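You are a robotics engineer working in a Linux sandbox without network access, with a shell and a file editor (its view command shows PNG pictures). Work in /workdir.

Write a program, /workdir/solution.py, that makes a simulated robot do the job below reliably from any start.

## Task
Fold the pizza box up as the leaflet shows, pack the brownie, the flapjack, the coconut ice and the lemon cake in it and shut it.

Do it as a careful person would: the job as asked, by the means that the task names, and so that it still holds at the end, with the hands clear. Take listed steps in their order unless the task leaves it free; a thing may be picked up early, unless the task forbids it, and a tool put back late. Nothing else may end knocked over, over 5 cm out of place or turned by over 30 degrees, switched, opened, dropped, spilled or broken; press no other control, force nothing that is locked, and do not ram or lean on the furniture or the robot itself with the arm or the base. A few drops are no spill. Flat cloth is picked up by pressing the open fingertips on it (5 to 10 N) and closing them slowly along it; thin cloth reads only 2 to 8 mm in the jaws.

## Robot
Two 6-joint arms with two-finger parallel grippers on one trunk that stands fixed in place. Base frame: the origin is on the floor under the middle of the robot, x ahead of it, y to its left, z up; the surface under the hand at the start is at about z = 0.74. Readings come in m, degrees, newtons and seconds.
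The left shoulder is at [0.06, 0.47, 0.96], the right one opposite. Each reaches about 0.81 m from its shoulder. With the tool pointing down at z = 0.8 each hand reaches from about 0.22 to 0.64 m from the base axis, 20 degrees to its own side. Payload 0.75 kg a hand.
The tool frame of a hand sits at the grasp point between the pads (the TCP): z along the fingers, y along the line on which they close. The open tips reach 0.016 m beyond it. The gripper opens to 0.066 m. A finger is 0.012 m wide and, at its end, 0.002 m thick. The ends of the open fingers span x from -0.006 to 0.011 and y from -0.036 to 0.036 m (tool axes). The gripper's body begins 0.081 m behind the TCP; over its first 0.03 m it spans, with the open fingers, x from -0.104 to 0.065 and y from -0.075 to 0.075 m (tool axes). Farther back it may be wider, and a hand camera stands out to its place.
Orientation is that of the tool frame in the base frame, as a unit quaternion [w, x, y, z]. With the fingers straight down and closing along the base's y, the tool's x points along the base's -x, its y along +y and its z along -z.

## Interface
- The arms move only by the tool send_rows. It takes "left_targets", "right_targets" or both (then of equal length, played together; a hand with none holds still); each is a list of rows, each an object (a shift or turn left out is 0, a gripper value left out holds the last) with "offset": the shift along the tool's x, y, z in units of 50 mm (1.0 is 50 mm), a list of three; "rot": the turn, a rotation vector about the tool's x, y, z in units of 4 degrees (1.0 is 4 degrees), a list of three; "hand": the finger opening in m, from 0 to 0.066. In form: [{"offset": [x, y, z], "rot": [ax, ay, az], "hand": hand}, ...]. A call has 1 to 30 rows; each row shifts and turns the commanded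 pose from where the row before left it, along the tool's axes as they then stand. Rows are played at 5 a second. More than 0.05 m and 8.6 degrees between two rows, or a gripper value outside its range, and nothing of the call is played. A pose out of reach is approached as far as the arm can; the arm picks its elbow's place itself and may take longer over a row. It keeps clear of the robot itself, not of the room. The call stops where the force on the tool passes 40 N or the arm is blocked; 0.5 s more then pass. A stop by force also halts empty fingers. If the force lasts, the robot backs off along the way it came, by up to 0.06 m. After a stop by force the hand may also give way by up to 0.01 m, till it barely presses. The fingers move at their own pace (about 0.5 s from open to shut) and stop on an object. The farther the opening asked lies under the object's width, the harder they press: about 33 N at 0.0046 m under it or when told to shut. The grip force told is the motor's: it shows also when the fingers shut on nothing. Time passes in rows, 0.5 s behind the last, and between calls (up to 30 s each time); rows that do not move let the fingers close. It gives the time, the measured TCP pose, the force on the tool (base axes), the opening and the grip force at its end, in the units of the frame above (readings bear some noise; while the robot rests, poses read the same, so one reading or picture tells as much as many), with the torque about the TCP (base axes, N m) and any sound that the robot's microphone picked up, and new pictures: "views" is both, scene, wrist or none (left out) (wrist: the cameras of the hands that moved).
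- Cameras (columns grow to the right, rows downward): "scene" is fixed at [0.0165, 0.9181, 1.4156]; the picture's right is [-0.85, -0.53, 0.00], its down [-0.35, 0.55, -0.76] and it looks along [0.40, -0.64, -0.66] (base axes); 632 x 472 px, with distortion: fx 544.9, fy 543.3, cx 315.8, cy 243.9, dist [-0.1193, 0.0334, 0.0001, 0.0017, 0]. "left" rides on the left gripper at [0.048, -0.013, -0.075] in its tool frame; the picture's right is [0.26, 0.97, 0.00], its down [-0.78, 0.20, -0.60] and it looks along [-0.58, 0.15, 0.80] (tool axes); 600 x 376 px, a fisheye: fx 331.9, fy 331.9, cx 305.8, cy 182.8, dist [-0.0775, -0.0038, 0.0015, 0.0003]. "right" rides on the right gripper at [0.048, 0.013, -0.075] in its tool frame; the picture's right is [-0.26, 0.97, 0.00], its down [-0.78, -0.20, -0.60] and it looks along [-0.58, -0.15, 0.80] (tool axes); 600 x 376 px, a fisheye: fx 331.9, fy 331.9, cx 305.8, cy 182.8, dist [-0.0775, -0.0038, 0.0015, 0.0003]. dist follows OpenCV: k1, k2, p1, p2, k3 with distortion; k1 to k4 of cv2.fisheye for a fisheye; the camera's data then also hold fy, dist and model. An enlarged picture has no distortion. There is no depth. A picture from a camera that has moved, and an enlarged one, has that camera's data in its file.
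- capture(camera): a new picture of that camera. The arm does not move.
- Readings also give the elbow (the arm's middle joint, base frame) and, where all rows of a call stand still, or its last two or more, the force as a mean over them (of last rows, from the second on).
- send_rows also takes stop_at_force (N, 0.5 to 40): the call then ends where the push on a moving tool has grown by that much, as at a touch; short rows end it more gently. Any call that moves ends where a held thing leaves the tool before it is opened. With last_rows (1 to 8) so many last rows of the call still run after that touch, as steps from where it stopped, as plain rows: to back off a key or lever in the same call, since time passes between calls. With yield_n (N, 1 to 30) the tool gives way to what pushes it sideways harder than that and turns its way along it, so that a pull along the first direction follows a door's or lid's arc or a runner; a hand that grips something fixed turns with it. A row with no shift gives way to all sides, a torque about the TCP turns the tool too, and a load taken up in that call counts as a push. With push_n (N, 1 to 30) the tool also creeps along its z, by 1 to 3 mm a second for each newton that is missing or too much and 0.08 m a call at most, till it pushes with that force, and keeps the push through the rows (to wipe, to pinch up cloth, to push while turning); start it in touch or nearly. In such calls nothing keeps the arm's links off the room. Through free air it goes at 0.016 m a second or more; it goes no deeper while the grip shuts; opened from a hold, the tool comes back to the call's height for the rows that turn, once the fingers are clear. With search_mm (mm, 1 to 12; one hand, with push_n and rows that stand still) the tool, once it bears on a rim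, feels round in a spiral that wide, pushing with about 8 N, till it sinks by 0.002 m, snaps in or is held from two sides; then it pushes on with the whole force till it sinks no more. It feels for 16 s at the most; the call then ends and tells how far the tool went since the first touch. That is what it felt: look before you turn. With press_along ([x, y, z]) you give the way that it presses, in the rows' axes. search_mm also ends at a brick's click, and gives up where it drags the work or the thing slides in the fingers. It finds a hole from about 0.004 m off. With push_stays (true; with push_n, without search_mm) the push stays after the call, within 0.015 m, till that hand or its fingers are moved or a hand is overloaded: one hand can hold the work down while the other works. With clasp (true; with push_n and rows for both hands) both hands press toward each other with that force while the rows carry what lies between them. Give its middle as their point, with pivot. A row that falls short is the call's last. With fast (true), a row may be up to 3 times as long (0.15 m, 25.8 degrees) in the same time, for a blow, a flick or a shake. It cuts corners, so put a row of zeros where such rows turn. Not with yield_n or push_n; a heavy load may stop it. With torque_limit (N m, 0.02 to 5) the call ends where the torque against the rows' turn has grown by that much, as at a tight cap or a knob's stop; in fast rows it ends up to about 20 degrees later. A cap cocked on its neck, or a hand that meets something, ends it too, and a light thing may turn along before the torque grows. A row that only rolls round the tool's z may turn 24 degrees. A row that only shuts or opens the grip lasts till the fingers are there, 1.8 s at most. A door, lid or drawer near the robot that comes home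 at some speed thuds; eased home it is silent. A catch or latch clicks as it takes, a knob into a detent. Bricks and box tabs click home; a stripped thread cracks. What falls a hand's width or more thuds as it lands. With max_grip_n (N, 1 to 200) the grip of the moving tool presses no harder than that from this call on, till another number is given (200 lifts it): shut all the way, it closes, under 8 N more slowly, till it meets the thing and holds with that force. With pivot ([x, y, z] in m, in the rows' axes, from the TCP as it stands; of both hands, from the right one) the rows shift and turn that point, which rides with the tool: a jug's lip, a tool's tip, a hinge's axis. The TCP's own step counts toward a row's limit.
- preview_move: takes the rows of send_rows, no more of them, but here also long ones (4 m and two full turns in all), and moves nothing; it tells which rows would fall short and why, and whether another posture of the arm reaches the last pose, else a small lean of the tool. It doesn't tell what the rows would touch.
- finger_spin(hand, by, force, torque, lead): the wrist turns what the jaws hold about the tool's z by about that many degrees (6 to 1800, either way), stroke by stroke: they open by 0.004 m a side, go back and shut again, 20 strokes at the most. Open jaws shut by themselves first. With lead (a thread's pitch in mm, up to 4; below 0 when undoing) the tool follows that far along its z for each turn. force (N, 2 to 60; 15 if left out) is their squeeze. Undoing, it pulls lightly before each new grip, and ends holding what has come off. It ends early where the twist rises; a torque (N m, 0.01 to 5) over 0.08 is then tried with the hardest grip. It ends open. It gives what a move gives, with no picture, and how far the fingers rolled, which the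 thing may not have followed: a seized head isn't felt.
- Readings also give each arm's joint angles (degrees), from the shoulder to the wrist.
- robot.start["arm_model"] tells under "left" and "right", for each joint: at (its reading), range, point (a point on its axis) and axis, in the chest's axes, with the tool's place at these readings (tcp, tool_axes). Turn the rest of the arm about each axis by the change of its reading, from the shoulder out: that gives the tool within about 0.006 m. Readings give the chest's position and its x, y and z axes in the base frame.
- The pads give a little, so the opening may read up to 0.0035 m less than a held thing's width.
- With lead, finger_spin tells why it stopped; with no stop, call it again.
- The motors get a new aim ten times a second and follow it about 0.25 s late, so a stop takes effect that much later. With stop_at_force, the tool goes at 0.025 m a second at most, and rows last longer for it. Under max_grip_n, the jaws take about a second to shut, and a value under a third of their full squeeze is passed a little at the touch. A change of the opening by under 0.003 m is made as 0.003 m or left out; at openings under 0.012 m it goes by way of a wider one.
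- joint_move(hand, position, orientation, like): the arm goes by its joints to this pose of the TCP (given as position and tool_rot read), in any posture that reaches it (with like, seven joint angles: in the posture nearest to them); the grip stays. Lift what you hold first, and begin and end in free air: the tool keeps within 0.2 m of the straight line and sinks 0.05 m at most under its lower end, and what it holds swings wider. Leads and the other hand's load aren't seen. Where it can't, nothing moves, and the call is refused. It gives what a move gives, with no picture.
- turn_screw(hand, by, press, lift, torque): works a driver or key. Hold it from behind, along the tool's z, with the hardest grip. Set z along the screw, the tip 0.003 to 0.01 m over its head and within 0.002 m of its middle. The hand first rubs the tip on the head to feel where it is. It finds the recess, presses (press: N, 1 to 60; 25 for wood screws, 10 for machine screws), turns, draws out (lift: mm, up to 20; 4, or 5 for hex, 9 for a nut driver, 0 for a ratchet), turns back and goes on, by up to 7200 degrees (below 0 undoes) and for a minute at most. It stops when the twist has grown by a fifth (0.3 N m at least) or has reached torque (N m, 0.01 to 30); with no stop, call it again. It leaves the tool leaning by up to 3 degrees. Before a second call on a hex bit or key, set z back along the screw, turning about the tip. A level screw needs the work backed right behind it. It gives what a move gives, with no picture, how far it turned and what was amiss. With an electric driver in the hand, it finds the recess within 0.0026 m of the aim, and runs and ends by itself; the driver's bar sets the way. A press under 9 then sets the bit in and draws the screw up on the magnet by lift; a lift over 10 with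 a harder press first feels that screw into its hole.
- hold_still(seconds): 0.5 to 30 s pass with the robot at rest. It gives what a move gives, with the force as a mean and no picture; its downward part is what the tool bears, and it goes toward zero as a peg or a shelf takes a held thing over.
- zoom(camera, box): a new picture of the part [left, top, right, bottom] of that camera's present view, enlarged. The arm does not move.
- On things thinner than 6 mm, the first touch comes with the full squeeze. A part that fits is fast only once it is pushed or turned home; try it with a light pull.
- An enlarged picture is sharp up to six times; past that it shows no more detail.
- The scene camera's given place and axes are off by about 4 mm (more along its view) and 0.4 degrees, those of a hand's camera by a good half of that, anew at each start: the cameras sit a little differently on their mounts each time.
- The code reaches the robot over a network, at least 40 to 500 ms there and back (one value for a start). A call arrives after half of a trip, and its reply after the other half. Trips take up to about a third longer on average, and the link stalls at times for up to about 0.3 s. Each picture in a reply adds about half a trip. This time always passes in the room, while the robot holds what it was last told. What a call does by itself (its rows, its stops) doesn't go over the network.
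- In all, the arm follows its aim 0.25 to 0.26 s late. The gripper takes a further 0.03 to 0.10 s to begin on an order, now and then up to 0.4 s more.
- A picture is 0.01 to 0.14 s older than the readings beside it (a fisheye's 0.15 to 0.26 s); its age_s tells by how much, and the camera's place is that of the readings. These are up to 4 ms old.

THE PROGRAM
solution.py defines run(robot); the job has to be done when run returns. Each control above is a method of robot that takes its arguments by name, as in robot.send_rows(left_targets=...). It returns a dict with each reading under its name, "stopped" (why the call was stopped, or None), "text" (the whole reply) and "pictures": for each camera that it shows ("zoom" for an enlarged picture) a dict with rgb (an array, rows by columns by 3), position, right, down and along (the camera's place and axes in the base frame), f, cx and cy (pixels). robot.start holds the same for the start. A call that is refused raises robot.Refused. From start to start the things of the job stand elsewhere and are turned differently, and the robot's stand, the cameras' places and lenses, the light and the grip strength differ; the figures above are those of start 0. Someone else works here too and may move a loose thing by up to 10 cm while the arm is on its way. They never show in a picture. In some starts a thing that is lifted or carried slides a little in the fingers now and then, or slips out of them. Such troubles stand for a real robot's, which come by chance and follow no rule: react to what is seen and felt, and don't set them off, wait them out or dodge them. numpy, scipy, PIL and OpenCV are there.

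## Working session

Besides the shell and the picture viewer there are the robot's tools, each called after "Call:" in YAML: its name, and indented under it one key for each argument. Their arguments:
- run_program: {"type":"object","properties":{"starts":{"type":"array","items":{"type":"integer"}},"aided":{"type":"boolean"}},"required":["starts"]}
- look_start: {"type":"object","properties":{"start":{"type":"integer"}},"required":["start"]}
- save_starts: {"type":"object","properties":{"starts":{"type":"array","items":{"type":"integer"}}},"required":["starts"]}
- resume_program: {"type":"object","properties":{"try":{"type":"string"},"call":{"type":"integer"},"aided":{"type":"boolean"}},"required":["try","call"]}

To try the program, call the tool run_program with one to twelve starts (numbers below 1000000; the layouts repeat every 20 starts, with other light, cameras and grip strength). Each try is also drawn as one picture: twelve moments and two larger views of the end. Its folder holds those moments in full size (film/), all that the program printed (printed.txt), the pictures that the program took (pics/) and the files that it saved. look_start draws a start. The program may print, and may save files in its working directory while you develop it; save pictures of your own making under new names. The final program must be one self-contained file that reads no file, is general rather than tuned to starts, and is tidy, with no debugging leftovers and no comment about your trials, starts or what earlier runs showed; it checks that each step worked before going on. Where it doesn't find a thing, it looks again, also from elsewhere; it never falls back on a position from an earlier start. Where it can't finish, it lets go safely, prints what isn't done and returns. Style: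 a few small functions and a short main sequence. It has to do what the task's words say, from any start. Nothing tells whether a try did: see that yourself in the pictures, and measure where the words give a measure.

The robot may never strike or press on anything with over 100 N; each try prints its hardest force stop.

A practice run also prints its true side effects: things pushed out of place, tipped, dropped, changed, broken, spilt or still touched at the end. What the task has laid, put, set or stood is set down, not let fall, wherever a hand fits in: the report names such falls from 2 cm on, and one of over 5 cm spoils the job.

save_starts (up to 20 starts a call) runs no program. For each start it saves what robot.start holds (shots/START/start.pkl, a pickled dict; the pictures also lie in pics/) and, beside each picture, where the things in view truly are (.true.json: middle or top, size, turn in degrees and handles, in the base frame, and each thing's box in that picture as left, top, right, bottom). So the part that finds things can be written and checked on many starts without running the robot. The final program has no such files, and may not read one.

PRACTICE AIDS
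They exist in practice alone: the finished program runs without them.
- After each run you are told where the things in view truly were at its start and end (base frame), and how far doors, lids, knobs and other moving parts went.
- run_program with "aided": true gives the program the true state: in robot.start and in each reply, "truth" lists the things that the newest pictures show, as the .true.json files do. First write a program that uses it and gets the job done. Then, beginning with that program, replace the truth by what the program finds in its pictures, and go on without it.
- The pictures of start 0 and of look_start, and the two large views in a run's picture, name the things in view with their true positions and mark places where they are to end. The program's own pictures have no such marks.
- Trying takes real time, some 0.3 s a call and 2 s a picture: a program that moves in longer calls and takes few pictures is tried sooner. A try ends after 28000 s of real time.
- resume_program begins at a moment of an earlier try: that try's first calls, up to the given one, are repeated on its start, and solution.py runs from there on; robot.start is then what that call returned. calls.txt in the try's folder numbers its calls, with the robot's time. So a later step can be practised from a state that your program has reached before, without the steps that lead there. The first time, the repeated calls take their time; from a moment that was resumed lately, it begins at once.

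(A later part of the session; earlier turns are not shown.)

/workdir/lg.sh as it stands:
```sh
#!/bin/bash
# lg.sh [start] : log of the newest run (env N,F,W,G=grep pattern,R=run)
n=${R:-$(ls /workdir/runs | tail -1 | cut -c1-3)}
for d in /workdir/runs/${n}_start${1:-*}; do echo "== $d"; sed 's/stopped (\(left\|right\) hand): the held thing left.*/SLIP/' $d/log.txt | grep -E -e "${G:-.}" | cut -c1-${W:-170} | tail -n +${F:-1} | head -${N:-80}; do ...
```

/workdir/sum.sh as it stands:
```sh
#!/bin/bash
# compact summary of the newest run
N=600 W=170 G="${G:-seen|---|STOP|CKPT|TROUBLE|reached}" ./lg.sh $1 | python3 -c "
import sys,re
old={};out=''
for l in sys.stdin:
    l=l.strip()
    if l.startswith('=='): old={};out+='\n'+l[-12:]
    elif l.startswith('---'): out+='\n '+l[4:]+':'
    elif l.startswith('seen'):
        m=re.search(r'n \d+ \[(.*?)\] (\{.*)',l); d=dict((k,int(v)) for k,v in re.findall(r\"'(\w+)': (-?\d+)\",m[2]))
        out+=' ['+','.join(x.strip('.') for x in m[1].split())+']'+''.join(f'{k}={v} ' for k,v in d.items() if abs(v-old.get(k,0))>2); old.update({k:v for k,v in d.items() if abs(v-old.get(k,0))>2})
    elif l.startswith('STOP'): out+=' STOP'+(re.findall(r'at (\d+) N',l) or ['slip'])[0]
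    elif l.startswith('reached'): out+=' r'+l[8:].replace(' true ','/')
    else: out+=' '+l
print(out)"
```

Call:
resume_program:
  try: "039_start38"
  call: 577
  aided: true

```text
start 38: the program ran to its end; ended at 802 s after 19 calls; force stops 0; side effects: none; picture: runs/040_start38/film.png
truly, at the start (base frame, m): pizza box middle [0.392, 0.191, 0.741], turned 3.0 degrees; brownie middle [0.499, -0.299, 0.759], turned -117.0 degrees; pizza box inside top [0.392, 0.192, 0.743], turned 3.0 degrees; flapjack middle [0.537, -0.222, 0.759], turned -115.0 degrees; coconut ice middle [0.409, -0.255, 0.759], turned -113.0 degrees; lemon cake middle [0.448, -0.178, 0.759], turned -116.0 degrees; pizza box front wall middle [0.397, 0.074, 0.741], turned to -0.0 degrees (shut 90.0, open 0.0); pizza box left front ear middle [0.285, 0.068, 0.741], turned to -0.0 degrees (shut 90.0, open 0.0); pizza box wall top middle [0.398, 0.045, 0.741], turned to -0.0 degrees (shut 90.0, open 0.0); pizza box inner wall middle [0.399, 0.016, 0.741], turned to 0.0 degrees (shut 90.0, open 0.0); pizza box left side middle [0.28, 0.186, 0.741], turned to 0.0 degrees (shut 90.0, open 0.0); pizza box right front ear middle [0.509, 0.078, 0.741], turned to -0.0 degrees (shut 90.0, open 0.0); pizza box right side middle [0.504, 0.196, 0.741], turned to 0.0 degrees (shut 90.0, open 0.0); pizza box back wall middle [0.386, 0.308, 0.741], turned to -0.0 degrees (shut 90.0, open 0.0); pizza box left back ear middle [0.275, 0.302, 0.741], turned to 0.0 degrees (shut 90.0, open 0.0); square cake slab middle [0.473, -0.238, 0.744], turned -116.0 degrees
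truly, at the end (base frame, m): pizza box middle [0.356, 0.15, 0.742], turned 0.0 degrees; brownie middle [0.499, -0.299, 0.759], turned -117.0 degrees; pizza box inside top [0.356, 0.152, 0.743], turned 0.0 degrees; flapjack middle [0.537, -0.222, 0.759], turned -115.0 degrees; coconut ice middle [0.409, -0.255, 0.759], turned -113.0 degrees; lemon cake middle [0.448, -0.178, 0.759], turned -116.0 degrees; pizza box inner wall middle [0.355, 0.034, 0.806], turned to 73.4 degrees (shut 90.0, open 0.0); pizza box left side middle [0.266, 0.151, 0.767], turned to 84.0 degrees (shut 90.0, open 0.0); pizza box right side middle [0.447, 0.15, 0.767], turned to 79.9 degrees (shut 90.0, open 0.0); pizza box left front ear middle [0.295, 0.059, 0.77], turned to 83.2 degrees (shut 90.0, open 0.0); pizza box right front ear middle [0.418, 0.056, 0.772], turned to 78.6 degrees (shut 90.0, open 0.0); pizza box left back ear middle [0.295, 0.245, 0.77], turned to 77.9 degrees (shut 90.0, open 0.0); pizza box wall top middle [0.355, 0.023, 0.783], turned to -0.2 degrees (shut 90.0, open 0.0); pizza box front wall middle [0.355, 0.042, 0.761], turned to 49.0 degrees (shut 90.0, open 0.0); pizza box right back ear middle [0.42, 0.243, 0.772], turned to 80.4 degrees (shut 90.0, open 0.0); pizza box back wall middle [0.356, 0.268, 0.742], turned to -0.0 degrees (shut 90.0, open 0.0)
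truly, parts that move: pizza box front wall turns from 90 (shut) to 0 (open) degrees: -0 at the start, -0 to 90.3 on the way, 49 at the end; pizza box left front ear turns from 90 (shut) to 0 (open) degrees: -0 at the start, -0 to 89.8 on the way, 83.2 at the end; pizza box wall top turns from 90 (shut) to 0 (open) degrees: -0 at the start, -0.3 to -0 on the way, -0.2 at the end; pizza box inner wall turns from 90 (shut) to 0 (open) degrees: 0 at the start, 0 to 101.6 on the way, 73.4 at the end; pizza box left side turns from 90 (shut) to 0 (open) degrees: 0 at the start, 0 to 89.7 on the way, 84 at the end; pizza box right front ear turns from 90 (shut) to 0 (open) degrees: -0 at the start, -0 to 95.3 on the way, 78.6 at the end; pizza box right side turns from 90 (shut) to 0 (open) degrees: 0 at the start, 0 to 89.3 on the way, 79.9 at the end; pizza box back wall turns from 90 (shut) to 0 (open) degrees: -0 at the start, -0.8 to 0.1 on the way, -0 at the end
```

```bash
cd /workdir; ./sum.sh; awk '/--- roll/{f=1} f' runs/040_start38/log.txt | cut -c1-190
```

```text
/040_start38
 move: [356,150,0]F=49 nf=83 I=73 NS=84 ff=79 FS=80 nb=78 fb=80  CKPT move 596
 roll: TROUBLE the left arm cannot reach far enough
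--- roll
TROUBLE the left arm cannot reach far enough
```

```bash
cd /workdir && ls dev runs | head -100 && wc -l dev/*.py
```

```text
dev:
arm.py
cal.py
dbg.py
e1.py
e_loc.py
e_run.py
old
ops.py
resume.txt
see.py

runs:
002_start4
003_start0
004_start18
005_start13
005_start18
005_start4
006_start18
007_start18
008_start18
009_start18
010_start18
011_start18
012_start18
013_start18
014_start18
015_start18
016_start0
016_start13
016_start18
016_start38
016_start4
016_start5
017_start18
017_start8
018_start18
018_start3
018_start8
019_start18
019_start38
019_start58
019_start78
020_start18
020_start38
020_start58
020_start78
021_start18
021_start38
021_start78
022_start18
022_start78
023_start18
023_start78
024_start18
025_start18
025_start78
026_start18
026_start38
026_start78
027_start18
027_start38
027_start78
028_start18
029_start18
029_start38
030_start18
030_start38
031_start18
031_start38
032_start18
032_start38
032_start58
033_start18
033_start38
034_start18
034_start38
034_start58
035_start18
035_start58
036_start18
036_start38
037_start18
038_start18
038_start38
038_start58
039_start38
040_start38
  231 dev/arm.py
   62 dev/cal.py
   91 dev/dbg.py
   36 dev/e1.py
    7 dev/e_loc.py
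   16 dev/e_run.py
  245 dev/ops.py
  173 dev/see.py
  861 total
```

```bash
cd /workdir && cat dev/arm.py dev/see.py
```

```text
"""Fold the pizza box, pack the four cakes and shut it.

Lengths are in mm and angles in degrees. The world frame is the base frame with z = 0 on the table.
The box frame has its origin in the middle of the box's floor, v toward the lid and u across.
"""
import cv2
import numpy as np
from scipy.ndimage import map_coordinates
from scipy.optimize import least_squares
from scipy.spatial.transform import Rotation

X, Y, Z = np.eye(3)
TABLE = 740.0
DOWN = np.diag([-1.0, 1.0, -1.0])
OPEN = 66.0


class Trouble(Exception):
    """A step that cannot be done."""


def rot(axis, degrees=1.0):
    return cv2.Rodrigues(np.asarray(axis, float) * np.radians(degrees))[0]


def rotvec(R):
    return Rotation.from_matrix(R).as_rotvec(degrees=True)


def sin(degrees):
    return np.sin(np.radians(degrees))


def cos(degrees):
    return np.cos(np.radians(degrees))


def atan(y, x):
    return np.degrees(np.arctan2(y, x))


def norm(v):
    return np.linalg.norm(v, axis=-1)


def vec(*values):
    return np.array(values, float)


# ------------------------------------------------------------------ arms
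UPPER, FORE, WRIST = np.hypot(60, 300), 300.0, 199.7
TIP = vec(2.5, 0, 16)
FLANGE = np.array([[0, 0, 1], [0, 1, 0], [-1, 0, 0.0]])
LIMITS = np.array([[-175, 175], [-102, 68], [24, 176], [-172, 172], [8, 124], [-172, 172.0]])
NEUTRAL = vec(0, 0, 90, 0, 60, 0)
STIFFNESS = vec(43, 265, 227, 10, 60, 10)
SAG = vec(0, 2.3, 2.0, 5, 4, 0)


def tool(yaw, lean=0, toward=0):
    """Fingers down, turned by `yaw`, with the wrist leaning toward the compass direction `toward`."""
    return rot(vec(-sin(toward), cos(toward), 0), lean) @ rot(Z, yaw) @ DOWN


def shoulder(side):
    return vec(60, 470 * side, 960 - TABLE)


def kinematics(side, q):
    """The point between the fingertips, the tool's axes, and each joint's axis and place."""
    p, R, joints = shoulder(side), np.eye(3), []
    links = (0 * X, vec(60, 0, 300), 0 * X, FORE * X, 0 * X, WRIST * X + FLANGE @ TIP)
    for axis, angle, link in zip((-side * Z, Y, Y, -side * X, Y, -side * X), q - vec(0, 0, 90, 0, 0, 0), links):
        joints.append((R @ axis, p))
        R = R @ rot(axis, angle)
        p = p + R @ link
    return p, R @ FLANGE, np.array(joints)


def posture(side, p, R, near=NEUTRAL):
    """The joint angles that put the fingertips at p with axes R, with the wrist's rolls nearest to `near`."""
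    w = p - R @ (TIP + WRIST * Z) - shoulder(side)
    d = min(norm(w), UPPER + FORE - 1e-3)
    rise = atan(w[2], norm(w[:2]))
    a = np.degrees(np.arccos((UPPER ** 2 + d ** 2 - FORE ** 2) / (2 * UPPER * d)))
    b = np.degrees(np.arccos((FORE ** 2 + d ** 2 - UPPER ** 2) / (2 * FORE * d)))
    q0, q1 = -side * atan(w[1], w[0]), 90 - rise - a - atan(60, 300)
    M = (rot(Z, -side * q0) @ rot(Y, b - rise)).T @ R @ FLANGE.T
    q = vec(q0, q1, b - rise - q1 + 90, -side * atan(M[1, 0], -M[2, 0]), atan(norm(M[1:, 0]), M[0, 0]),
            -side * atan(M[0, 1], M[0, 2]))
    return near + (q - near + 180) % 360 - 180


def slack(q):
    """Degrees left to the nearest joint limit or to a straight wrist."""
    return min(np.min(q - LIMITS[:, 0]), np.min(LIMITS[:, 1] - q))


def push(force, lever=0 * X):
    """The load of a force (N) that the hand is to exert at `lever` from the fingertips' middle."""
    return np.r_[force, np.cross(lever, force) / 1000]


FREE = push(0 * X)


class Hand:
    """One arm, commanded in true poses: joint offsets, sag, friction and softness are allowed for.

    A waypoint is (fingertips' middle, tool axes, opening, load), with the load as `push` gives it."""

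    def __init__(self, robot, name):
        self.robot, self.name, self.side = robot, name, 1 if name == 'left' else -1
        self.offsets, self.mount_error, self.opening = np.zeros(6), np.zeros(6), OPEN
        self.read(robot.start)
        picture, (p, R, _) = robot.start['pictures'][name], kinematics(self.side, self.q)
        axes = np.transpose([picture['right'], picture['down'], picture['along']])
        self.mount = (R.T @ (1000 * np.array(picture['position']) - TABLE * Z - p),
                      R.T @ Rotation.from_matrix(axes).as_matrix())
        self.sync()

    def read(self, reply):
        get = lambda key: np.array(reply[f'{self.name}_{key}'])
        R = Rotation.from_quat(get('tool_rot'), scalar_first=True).as_matrix()
        self.q = posture(self.side, 1000 * get('position') - TABLE * Z + R @ TIP, R, np.delete(get('joint angles'), 2))
        self.reply, self.force, self.moment = reply, get('ft_force'), get('moment')
        self.gap, self.squeeze = 1000 * get('opening'), get('gripper_force')

    def sync(self):
        """Command the pose that the arm is in, so that the rows have a known pose to count from."""
        self.aim, self.load, self.lead, self.trim = self.q.copy(), FREE, np.zeros(6), np.zeros(6)
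        self.sent = self.q + self.give(self.q, FREE)[0]
        p, R, _ = kinematics(self.side, self.sent)
        self.read(self.robot.joint_move(
            hand=self.name, position=list((p - R @ TIP + TABLE * Z) / 1000), like=list(np.insert(self.sent, 2, 0)),
            orientation=list(Rotation.from_matrix(R).as_quat(scalar_first=True))))

    def give(self, q, load):
        """How far each joint must be commanded past q to bear the arm and the load, and the play of its friction."""
        p, R, joints = kinematics(self.side, q)
        tip, mass = (np.cross(joints[:, 0], point - joints[:, 1]) / 1000 for point in (p, p - 116 * R[:, 2]))
        bend = np.degrees(np.c_[tip, joints[:, 0]] @ load / STIFFNESS)
        return SAG * mass[:, 2] + bend, vec(0.23, 1.58 * abs(mass[1, 2]), 0.45, 0.17, 0.13, 0.3)

    def pose(self):
        return kinematics(self.side, self.q + self.offsets)[:2]

    def goal(self):
        return kinematics(self.side, self.aim + self.offsets)[:2]

    def camera(self, q, offsets, mount_error):
        p, R, _ = kinematics(self.side, q + offsets)
        return p + R @ (self.mount[0] + mount_error[:3]), R @ rot(mount_error[3:]) @ self.mount[1]

    def rows(self, q, opening, load):
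        """One row to the joint angles q, or two where one would be too long."""
        give, play = self.give(q, load)
        self.lead = np.clip(self.lead + 3 * (q - self.aim), -play, play)
        p0, R0, _ = kinematics(self.side, self.sent)
        self.aim, self.load, self.sent = q, load, q + give + self.trim + self.lead
        p1, R1, _ = kinematics(self.side, self.sent)
        shift, turn = R0.T @ (p1 - R1 @ TIP - p0 + R0 @ TIP), rotvec(R0.T @ R1)
        n = int(max(norm(shift) / 49, norm(turn) / 8.5)) + 1
        grip = {} if opening is None else {'hand': float(np.clip(opening, 0, OPEN)) / 1000}
        self.opening = self.opening if opening is None else opening
        return [{'offset': list(shift @ rot(turn, i / n) / 50 / n), 'rot': list(turn / 4 / n), **grip} for i in range(n)]

    def steps(self, waypoints, step):
        """Joint angles, opening and load for each row along straight lines through the waypoints."""
        q, p0, R0, g0, f0 = self.aim + self.offsets, *self.goal(), self.opening, self.load
        for p, R, g, f in waypoints:
            r, t = rotvec(R @ R0.T), 0
            dt = full = 1 / np.ceil(max(norm(p - p0) / step, norm(r) / 7.6, 0.1))
            while t < 1 - 1e-6:
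                s = min(1, t + dt)
                then = posture(self.side, p0 + s * (p - p0), rot(r, s) @ R0, q)
                if slack(then - self.offsets) < min(0, slack(q - self.offsets) - 0.5):
                    raise Trouble(f'the {self.name} arm cannot reach far enough')
                if abs(then - q).max() > 16:
                    dt /= 2
                    continue
                q, t, dt = then, s, min(full, 2 * dt)
                yield q - self.offsets, None if g is None else g0 + s * (g - g0), f0 + s * (f - f0)
            p0, R0, g0, f0 = p, R, g0 if g is None else g, f

    def play(self, steps, **options):
        """Play the steps; tells whether they ran to their end."""
        rows = [row for step in list(steps) for row in self.rows(*step)]
        for i in range(0, len(rows), 30):
            self.read(self.robot.send_rows(**{self.name + '_targets': rows[i:i + 30]}, **options))
            if self.reply['stopped'] or 'out of reach' in self.reply['text']:
                self.sync()
                return False
        return True

    def move(self, *waypoints, step=35, **options):
        return self.play(self.steps(waypoints, step), **options)

    def go(self, p, R=None, opening=None, load=FREE, **options):
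        return self.move((p, self.goal()[1] if R is None else R, opening, load), **options)

    def grip(self, opening, newtons):
        return self.play([(self.aim, opening, self.load)], max_grip_n=newtons)

    def travel(self, p, R, opening=None, height=110):
        """Go up, swing across above the work by the joints, and go down to p."""
        here, attitude = self.goal()
        steps = list(self.steps([(vec(*here[:2], height), attitude, None, FREE)], 40)) if here[2] < height - 5 else []
        start = steps[-1][0] if steps else self.aim
        end = posture(self.side, vec(*p[:2], max(height, p[2])), R) - self.offsets
        if slack(end) < 0:
            raise Trouble(f'the {self.name} arm cannot reach far enough')
        way = [kinematics(self.side, start + t * (end - start)) for t in np.linspace(0, 1, 11)]
        pace = max(max(norm(a[0] - b[0]) / 42, norm(rotvec(a[1].T @ b[1])) / 7.8) for a, b in zip(way, way[1:]))
        n = int(max(10 * pace, abs(end - start).max() / 16)) + 1
        self.trim = np.zeros(6)
        done = self.play(steps + [(start + t * (end - start), opening, FREE) for t in np.arange(1, n + 1) / n])
        return done and (p[2] >= height or self.go(p, R))

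    def settle(self, tolerance=1.2):
        for _ in range(3):
            if norm(self.pose()[0] - self.goal()[0]) < tolerance:
                return
            self.trim += 0.7 * (self.aim - self.q)
            self.play([(self.aim, None, self.load)])

    def look(self):
        self.play([(self.aim, None, self.load)])
        return View(self.robot.capture(camera=self.name)['pictures'][self.name], self)


# ------------------------------------------------------------------ the box as hinged panels
def mirrored(half):
    return half + [(-u, v) for u, v in half[::-1]]


def make_panels():
    """name: (parent, middle of its crease, direction from the crease outward, outline), all as laid flat."""
    panels = {
        'floor': (None, (0, 0), 0, mirrored([(86.5, -91.6), (86.5, 91.6)])),
        'front': ('floor', (0, -91.6), -90, mirrored([(88.5, -142.6), (88.5, -91.6)])),
        'top': ('front', (0, -142.6), -90, mirrored([(84.5, -149.3), (84.5, -142.6)])),
        'inner': ('top', (0, -149.3), -90, mirrored([(31, -198), (32, -201), (64, -201), (65, -198), (82, -198),
                                                     (84.5, -149.3)])),
        'back': ('floor', (0, 91.6), 90, mirrored([(87, 91.6), (87, 143)])),
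        'lid': ('back', (0, 143), 90, mirrored([(81.6, 143), (81.6, 316)])),
        'flap': ('lid', (0, 316), 90, mirrored([(78, 316), (66.5, 358.5)]))}
    wing = [(81.6, 150), (91, 151.5), (99, 156), (108, 166), (117, 179), (126, 196), (126, 293), (81.6, 309.5)]
    ear = [(90, 88.3), (136.5, 88.3), (136.5, 127), (126, 147.5), (90, 147.5)]
    for name, s in (('near', -1), ('far', 1)):
        outline = [(86.5 * s, -88.3), (138 * s, -88.3), (138 * s, 88.3), (86.5 * s, 88.3)]
        panels[f'{name} side'] = ('floor', (86.5 * s, 0), 90 - 90 * s, outline)
        panels[f'{name} wing'] = ('lid', (81.6 * s, 245), 90 - 90 * s, [(u * s, v) for u, v in wing])
        for end, e in (('front', -1), ('back', 1)):
            panels[f'{name} {end} ear'] = (f'{name} side', (113 * s, 88.3 * e), 90 * e, [(u * s, v * e) for u, v in ear])
    return panels


def edge_points(outline):
    """Points along an outline in the card's middle plane, with their outward normals."""
    corners = np.c_[outline, np.full(len(outline), 1.5)]
    sense = np.sign(cv2.contourArea(np.float32(outline), True))
    found = [(a + (b - a) * s / norm(b - a), sense * np.cross(b - a, Z) / norm(b - a))
             for a, b in zip(corners, np.roll(corners, -1, 0)) for s in np.arange(3, norm(b - a) - 2, 4)]
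    return np.array(found).transpose(1, 0, 2)


PANELS = make_panels()
NAMES = list(PANELS)
EDGES = [edge_points(outline) for *_, outline in PANELS.values()]
EDGE_OWNER = np.concatenate([np.full(edge.shape[1], i) for i, edge in enumerate(EDGES)])
EDGE_POINT, EDGE_NORMAL = np.concatenate(EDGES, 1)


class Box:
    """Where the box lies (x, y, yaw) and how far each of its creases is folded."""

    def __init__(self, place, folds=None):
        self.place, self.folds = np.array(place, float), dict(folds or dict.fromkeys(NAMES, 0.0))

    def axes(self):
        return rot(Z, self.place[2])

    def at(self, u, v, z=0):
        return vec(*self.place[:2], 0) + self.axes() @ vec(u, v, z)

    def frames(self):
        """For each panel, the turn and shift that take it from the flat blank into the world."""
        frames = {None: (self.axes(), self.at(0, 0))}
        for name, (parent, crease, outward, _) in PANELS.items():
            (R, t), pivot = frames[parent], vec(*crease, 1.5)
            fold = rot(vec(sin(outward), -cos(outward), 0), self.folds[name])
            frames[name] = R @ fold, t + R @ (pivot - fold @ pivot)
        return [np.array([frames[name][k] for name in NAMES]) for k in (0, 1)]

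    def edges(self, eye, which=slice(None)):
        """Edge points as they show from `eye`, their outward normals and the directions they run in."""
        R, t = (part[EDGE_OWNER[which]] for part in self.frames())
        p, out = np.einsum('nij,nj->ni', R, EDGE_POINT[which]) + t, np.einsum('nij,nj->ni', R, EDGE_NORMAL[which])
        face = R[:, :, 2] * np.sign(np.sum(R[:, :, 2] * (eye - p), 1))[:, None]
        return p + 1.5 * face * (np.sum(out * (eye - p), 1) < 0)[:, None], out, np.cross(face, out)

    def covers(self, eye, points):
        """Whether the rays from `eye` through the points meet the box."""
        hit = np.zeros(len(points), bool)
        for (*_, outline), R, t in zip(PANELS.values(), *self.frames()):
            o, d = (eye - t) @ R, (points - eye) @ R
            s = (1.5 - o[2]) / (d[:, 2] + 1e-9)
            hull = cv2.convexHull(np.float32(outline))[:, 0]
            a, b = np.roll(hull, -1, 0) - hull, (o + s[:, None] * d)[:, None, :2] - hull
            hit |= (s > 0) & np.all(a[:, 0] * b[..., 1] > a[:, 1] * b[..., 0], 1)
        return hit

    def outline(self, eye):
        """The edge points on the box's silhouette from `eye`, and unit steps from them away from the box."""
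        p, out, along = self.edges(eye)
        away = np.cross(along, p - eye)
        away *= (np.sign(np.sum(away * out, 1)) / norm(away))[:, None]
        which = np.flatnonzero(~self.covers(eye, p + 3 * away) & ~self.covers(eye, p + 7 * away))
        return which, p[which], away[which]


# ------------------------------------------------------------------ seeing the box
class View:
    """A hand camera's picture. `warmth` is positive on card, negative on the table and near 0 elsewhere."""

    def __init__(self, picture, hand):
        self.picture, self.hand, self.q = picture, hand, hand.q.copy()
        self.eye, self.axes = hand.camera(self.q, hand.offsets, hand.mount_error)
        self.rgb = cv2.GaussianBlur(np.float32(picture['rgb']), (0, 0), 0.7)
        self.contrast = self.rgb[..., 0] - self.rgb[..., 2]
        self.warmth = self.contrast / (self.rgb.sum(2) + 60)
        self.kind = np.float32(self.warmth > 0.085) - np.float32(self.warmth < -0.04)

    def project(self, points, nudge=np.zeros(6)):
        """Pixels of world points; `nudge` shifts and turns the camera about the hand's fingertips."""
        pivot = self.eye + self.axes @ vec(0, 30, 100)
        d = ((points - pivot - nudge[:3]) @ rot(nudge[3:]) + pivot - self.eye) @ self.axes
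        r, c = norm(d[..., :2]) + 1e-9, self.picture
        t = np.minimum(np.arctan2(r, d[..., 2]), 1.5)
        t = t * np.polyval([*c['dist'][3::-1], 1], t * t) / r
        return d[..., :2] * t[..., None] * (c['f'], c['fy']) + (c['cx'], c['cy'])

    def sample(self, image, pixels, order=1):
        return map_coordinates(image, [pixels[..., 1], pixels[..., 0]], order=order)

    def score(self, box):
        """How much of the box's silhouette has card just inside and table just outside, less what has not."""
        _, p, away = box.outline(self.eye)
        inside, outside = (self.sample(self.kind, self.project(p + s * away), 0) for s in (-3, 3))
        return np.sum((inside > 0) & (outside < 0)) - np.sum((inside < 0) | (outside > 0))

    def search(self, box, reach, spin):
        """Move the box to the best of a grid of places around its own."""
        _, p, away = box.outline(self.eye)
        steps = np.arange(-reach, reach + 1, 10.0)
        shifts = np.stack(np.meshgrid(steps, steps, [0]), -1).reshape(-1, 1, 3)
        centre, best = box.at(0, 0), (-np.inf, 0)
        for turn in np.arange(-spin, spin + 1, 3.0):
            inside, outside = (self.sample(self.kind, self.project(
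                (p[::4] + s * away[::4] - centre) @ rot(Z, turn).T + centre + shifts), 0) for s in (-9, 9))
            scores = np.sum((inside > 0) & (outside < 0), 1) - 0.5 * np.sum((inside < 0) | (outside > 0), 1)
            if scores.max() > best[0]:
                best = scores.max(), vec(*shifts[scores.argmax(), 0, :2], turn)
        box.place += best[1]

    def edge_offsets(self, pixels, normals, reach):
        """Distances along the normals to the nearest change from card to table (NaN where there is none)."""
        steps = np.arange(-reach - 3, reach + 3.1, 0.5)
        line = pixels[:, None] + steps[:, None] * normals[:, None]
        contrast, kind = self.sample(self.contrast, line), self.sample(self.kind, line, 0)
        slope = contrast[:, 4:-8] - contrast[:, 8:-4]
        strength = np.where((kind[:, :-12] > 0) & (kind[:, 12:] < 0), slope, 0) * (1 - 0.3 * abs(steps[6:-6]) / reach)
        rows, best = np.arange(len(pixels)), np.clip(strength.argmax(1), 1, slope.shape[1] - 2)
        before, at, after = (slope[rows, best + k] for k in (-1, 0, 1))
        fine = np.clip(0.5 * (before - after) / np.minimum(before - 2 * at + after, -1e-3), -1, 1)
        return np.where(strength[rows, best] > 10, steps[6:-6][best] + 0.5 * fine, np.nan)

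    def fit(self, box, place_sd, camera_sd, fold_sd):
        """Fit the box's place, its folds and the camera to the silhouette.

        Returns the fitted box, the camera's nudge, the covariance and the number of edge points that agree."""
        names = list(fold_sd)
        sd = np.r_[np.repeat(place_sd, (2, 1)), np.repeat(camera_sd, 3), [fold_sd[name] for name in names]]
        x = np.zeros(len(sd))
        model = lambda x: Box(box.place + x[:3], {**box.folds, **{n: box.folds[n] + d for n, d in zip(names, x[9:])}})
        for reach in (30, 20, 12, 7, 4, 3):
            which, p, away = model(x).outline(self.eye)
            pixels = self.project(p, x[3:9])
            normals = self.project(p + away, x[3:9]) - pixels
            normals /= norm(normals)[:, None] + 1e-9
            offsets = self.edge_offsets(pixels, normals, reach)
            which, pixels, normals, offsets = (a[np.isfinite(offsets)] for a in (which, pixels, normals, offsets))
            J = np.transpose([np.sum((self.project(model(y).edges(self.eye, which)[0], y[3:9]) - pixels) * normals, 1)
                              for y in x + 1e-4 * np.eye(len(x))]) / 1e-4
            step, scale = np.zeros(len(x)), max(0.6, reach / 6)
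            for _ in range(10):
                weight = 0.3 / (scale ** 2 + (offsets - J @ step) ** 2)
                information = J.T @ (J * weight[:, None]) + np.diag(sd ** -2.0)
                step = np.linalg.solve(information, J.T @ (weight * offsets) - x / sd ** 2)
            x = x + step
        return model(x), x[3:9], np.linalg.inv(information), np.sum(abs(offsets - J @ step) < 1.2)
```

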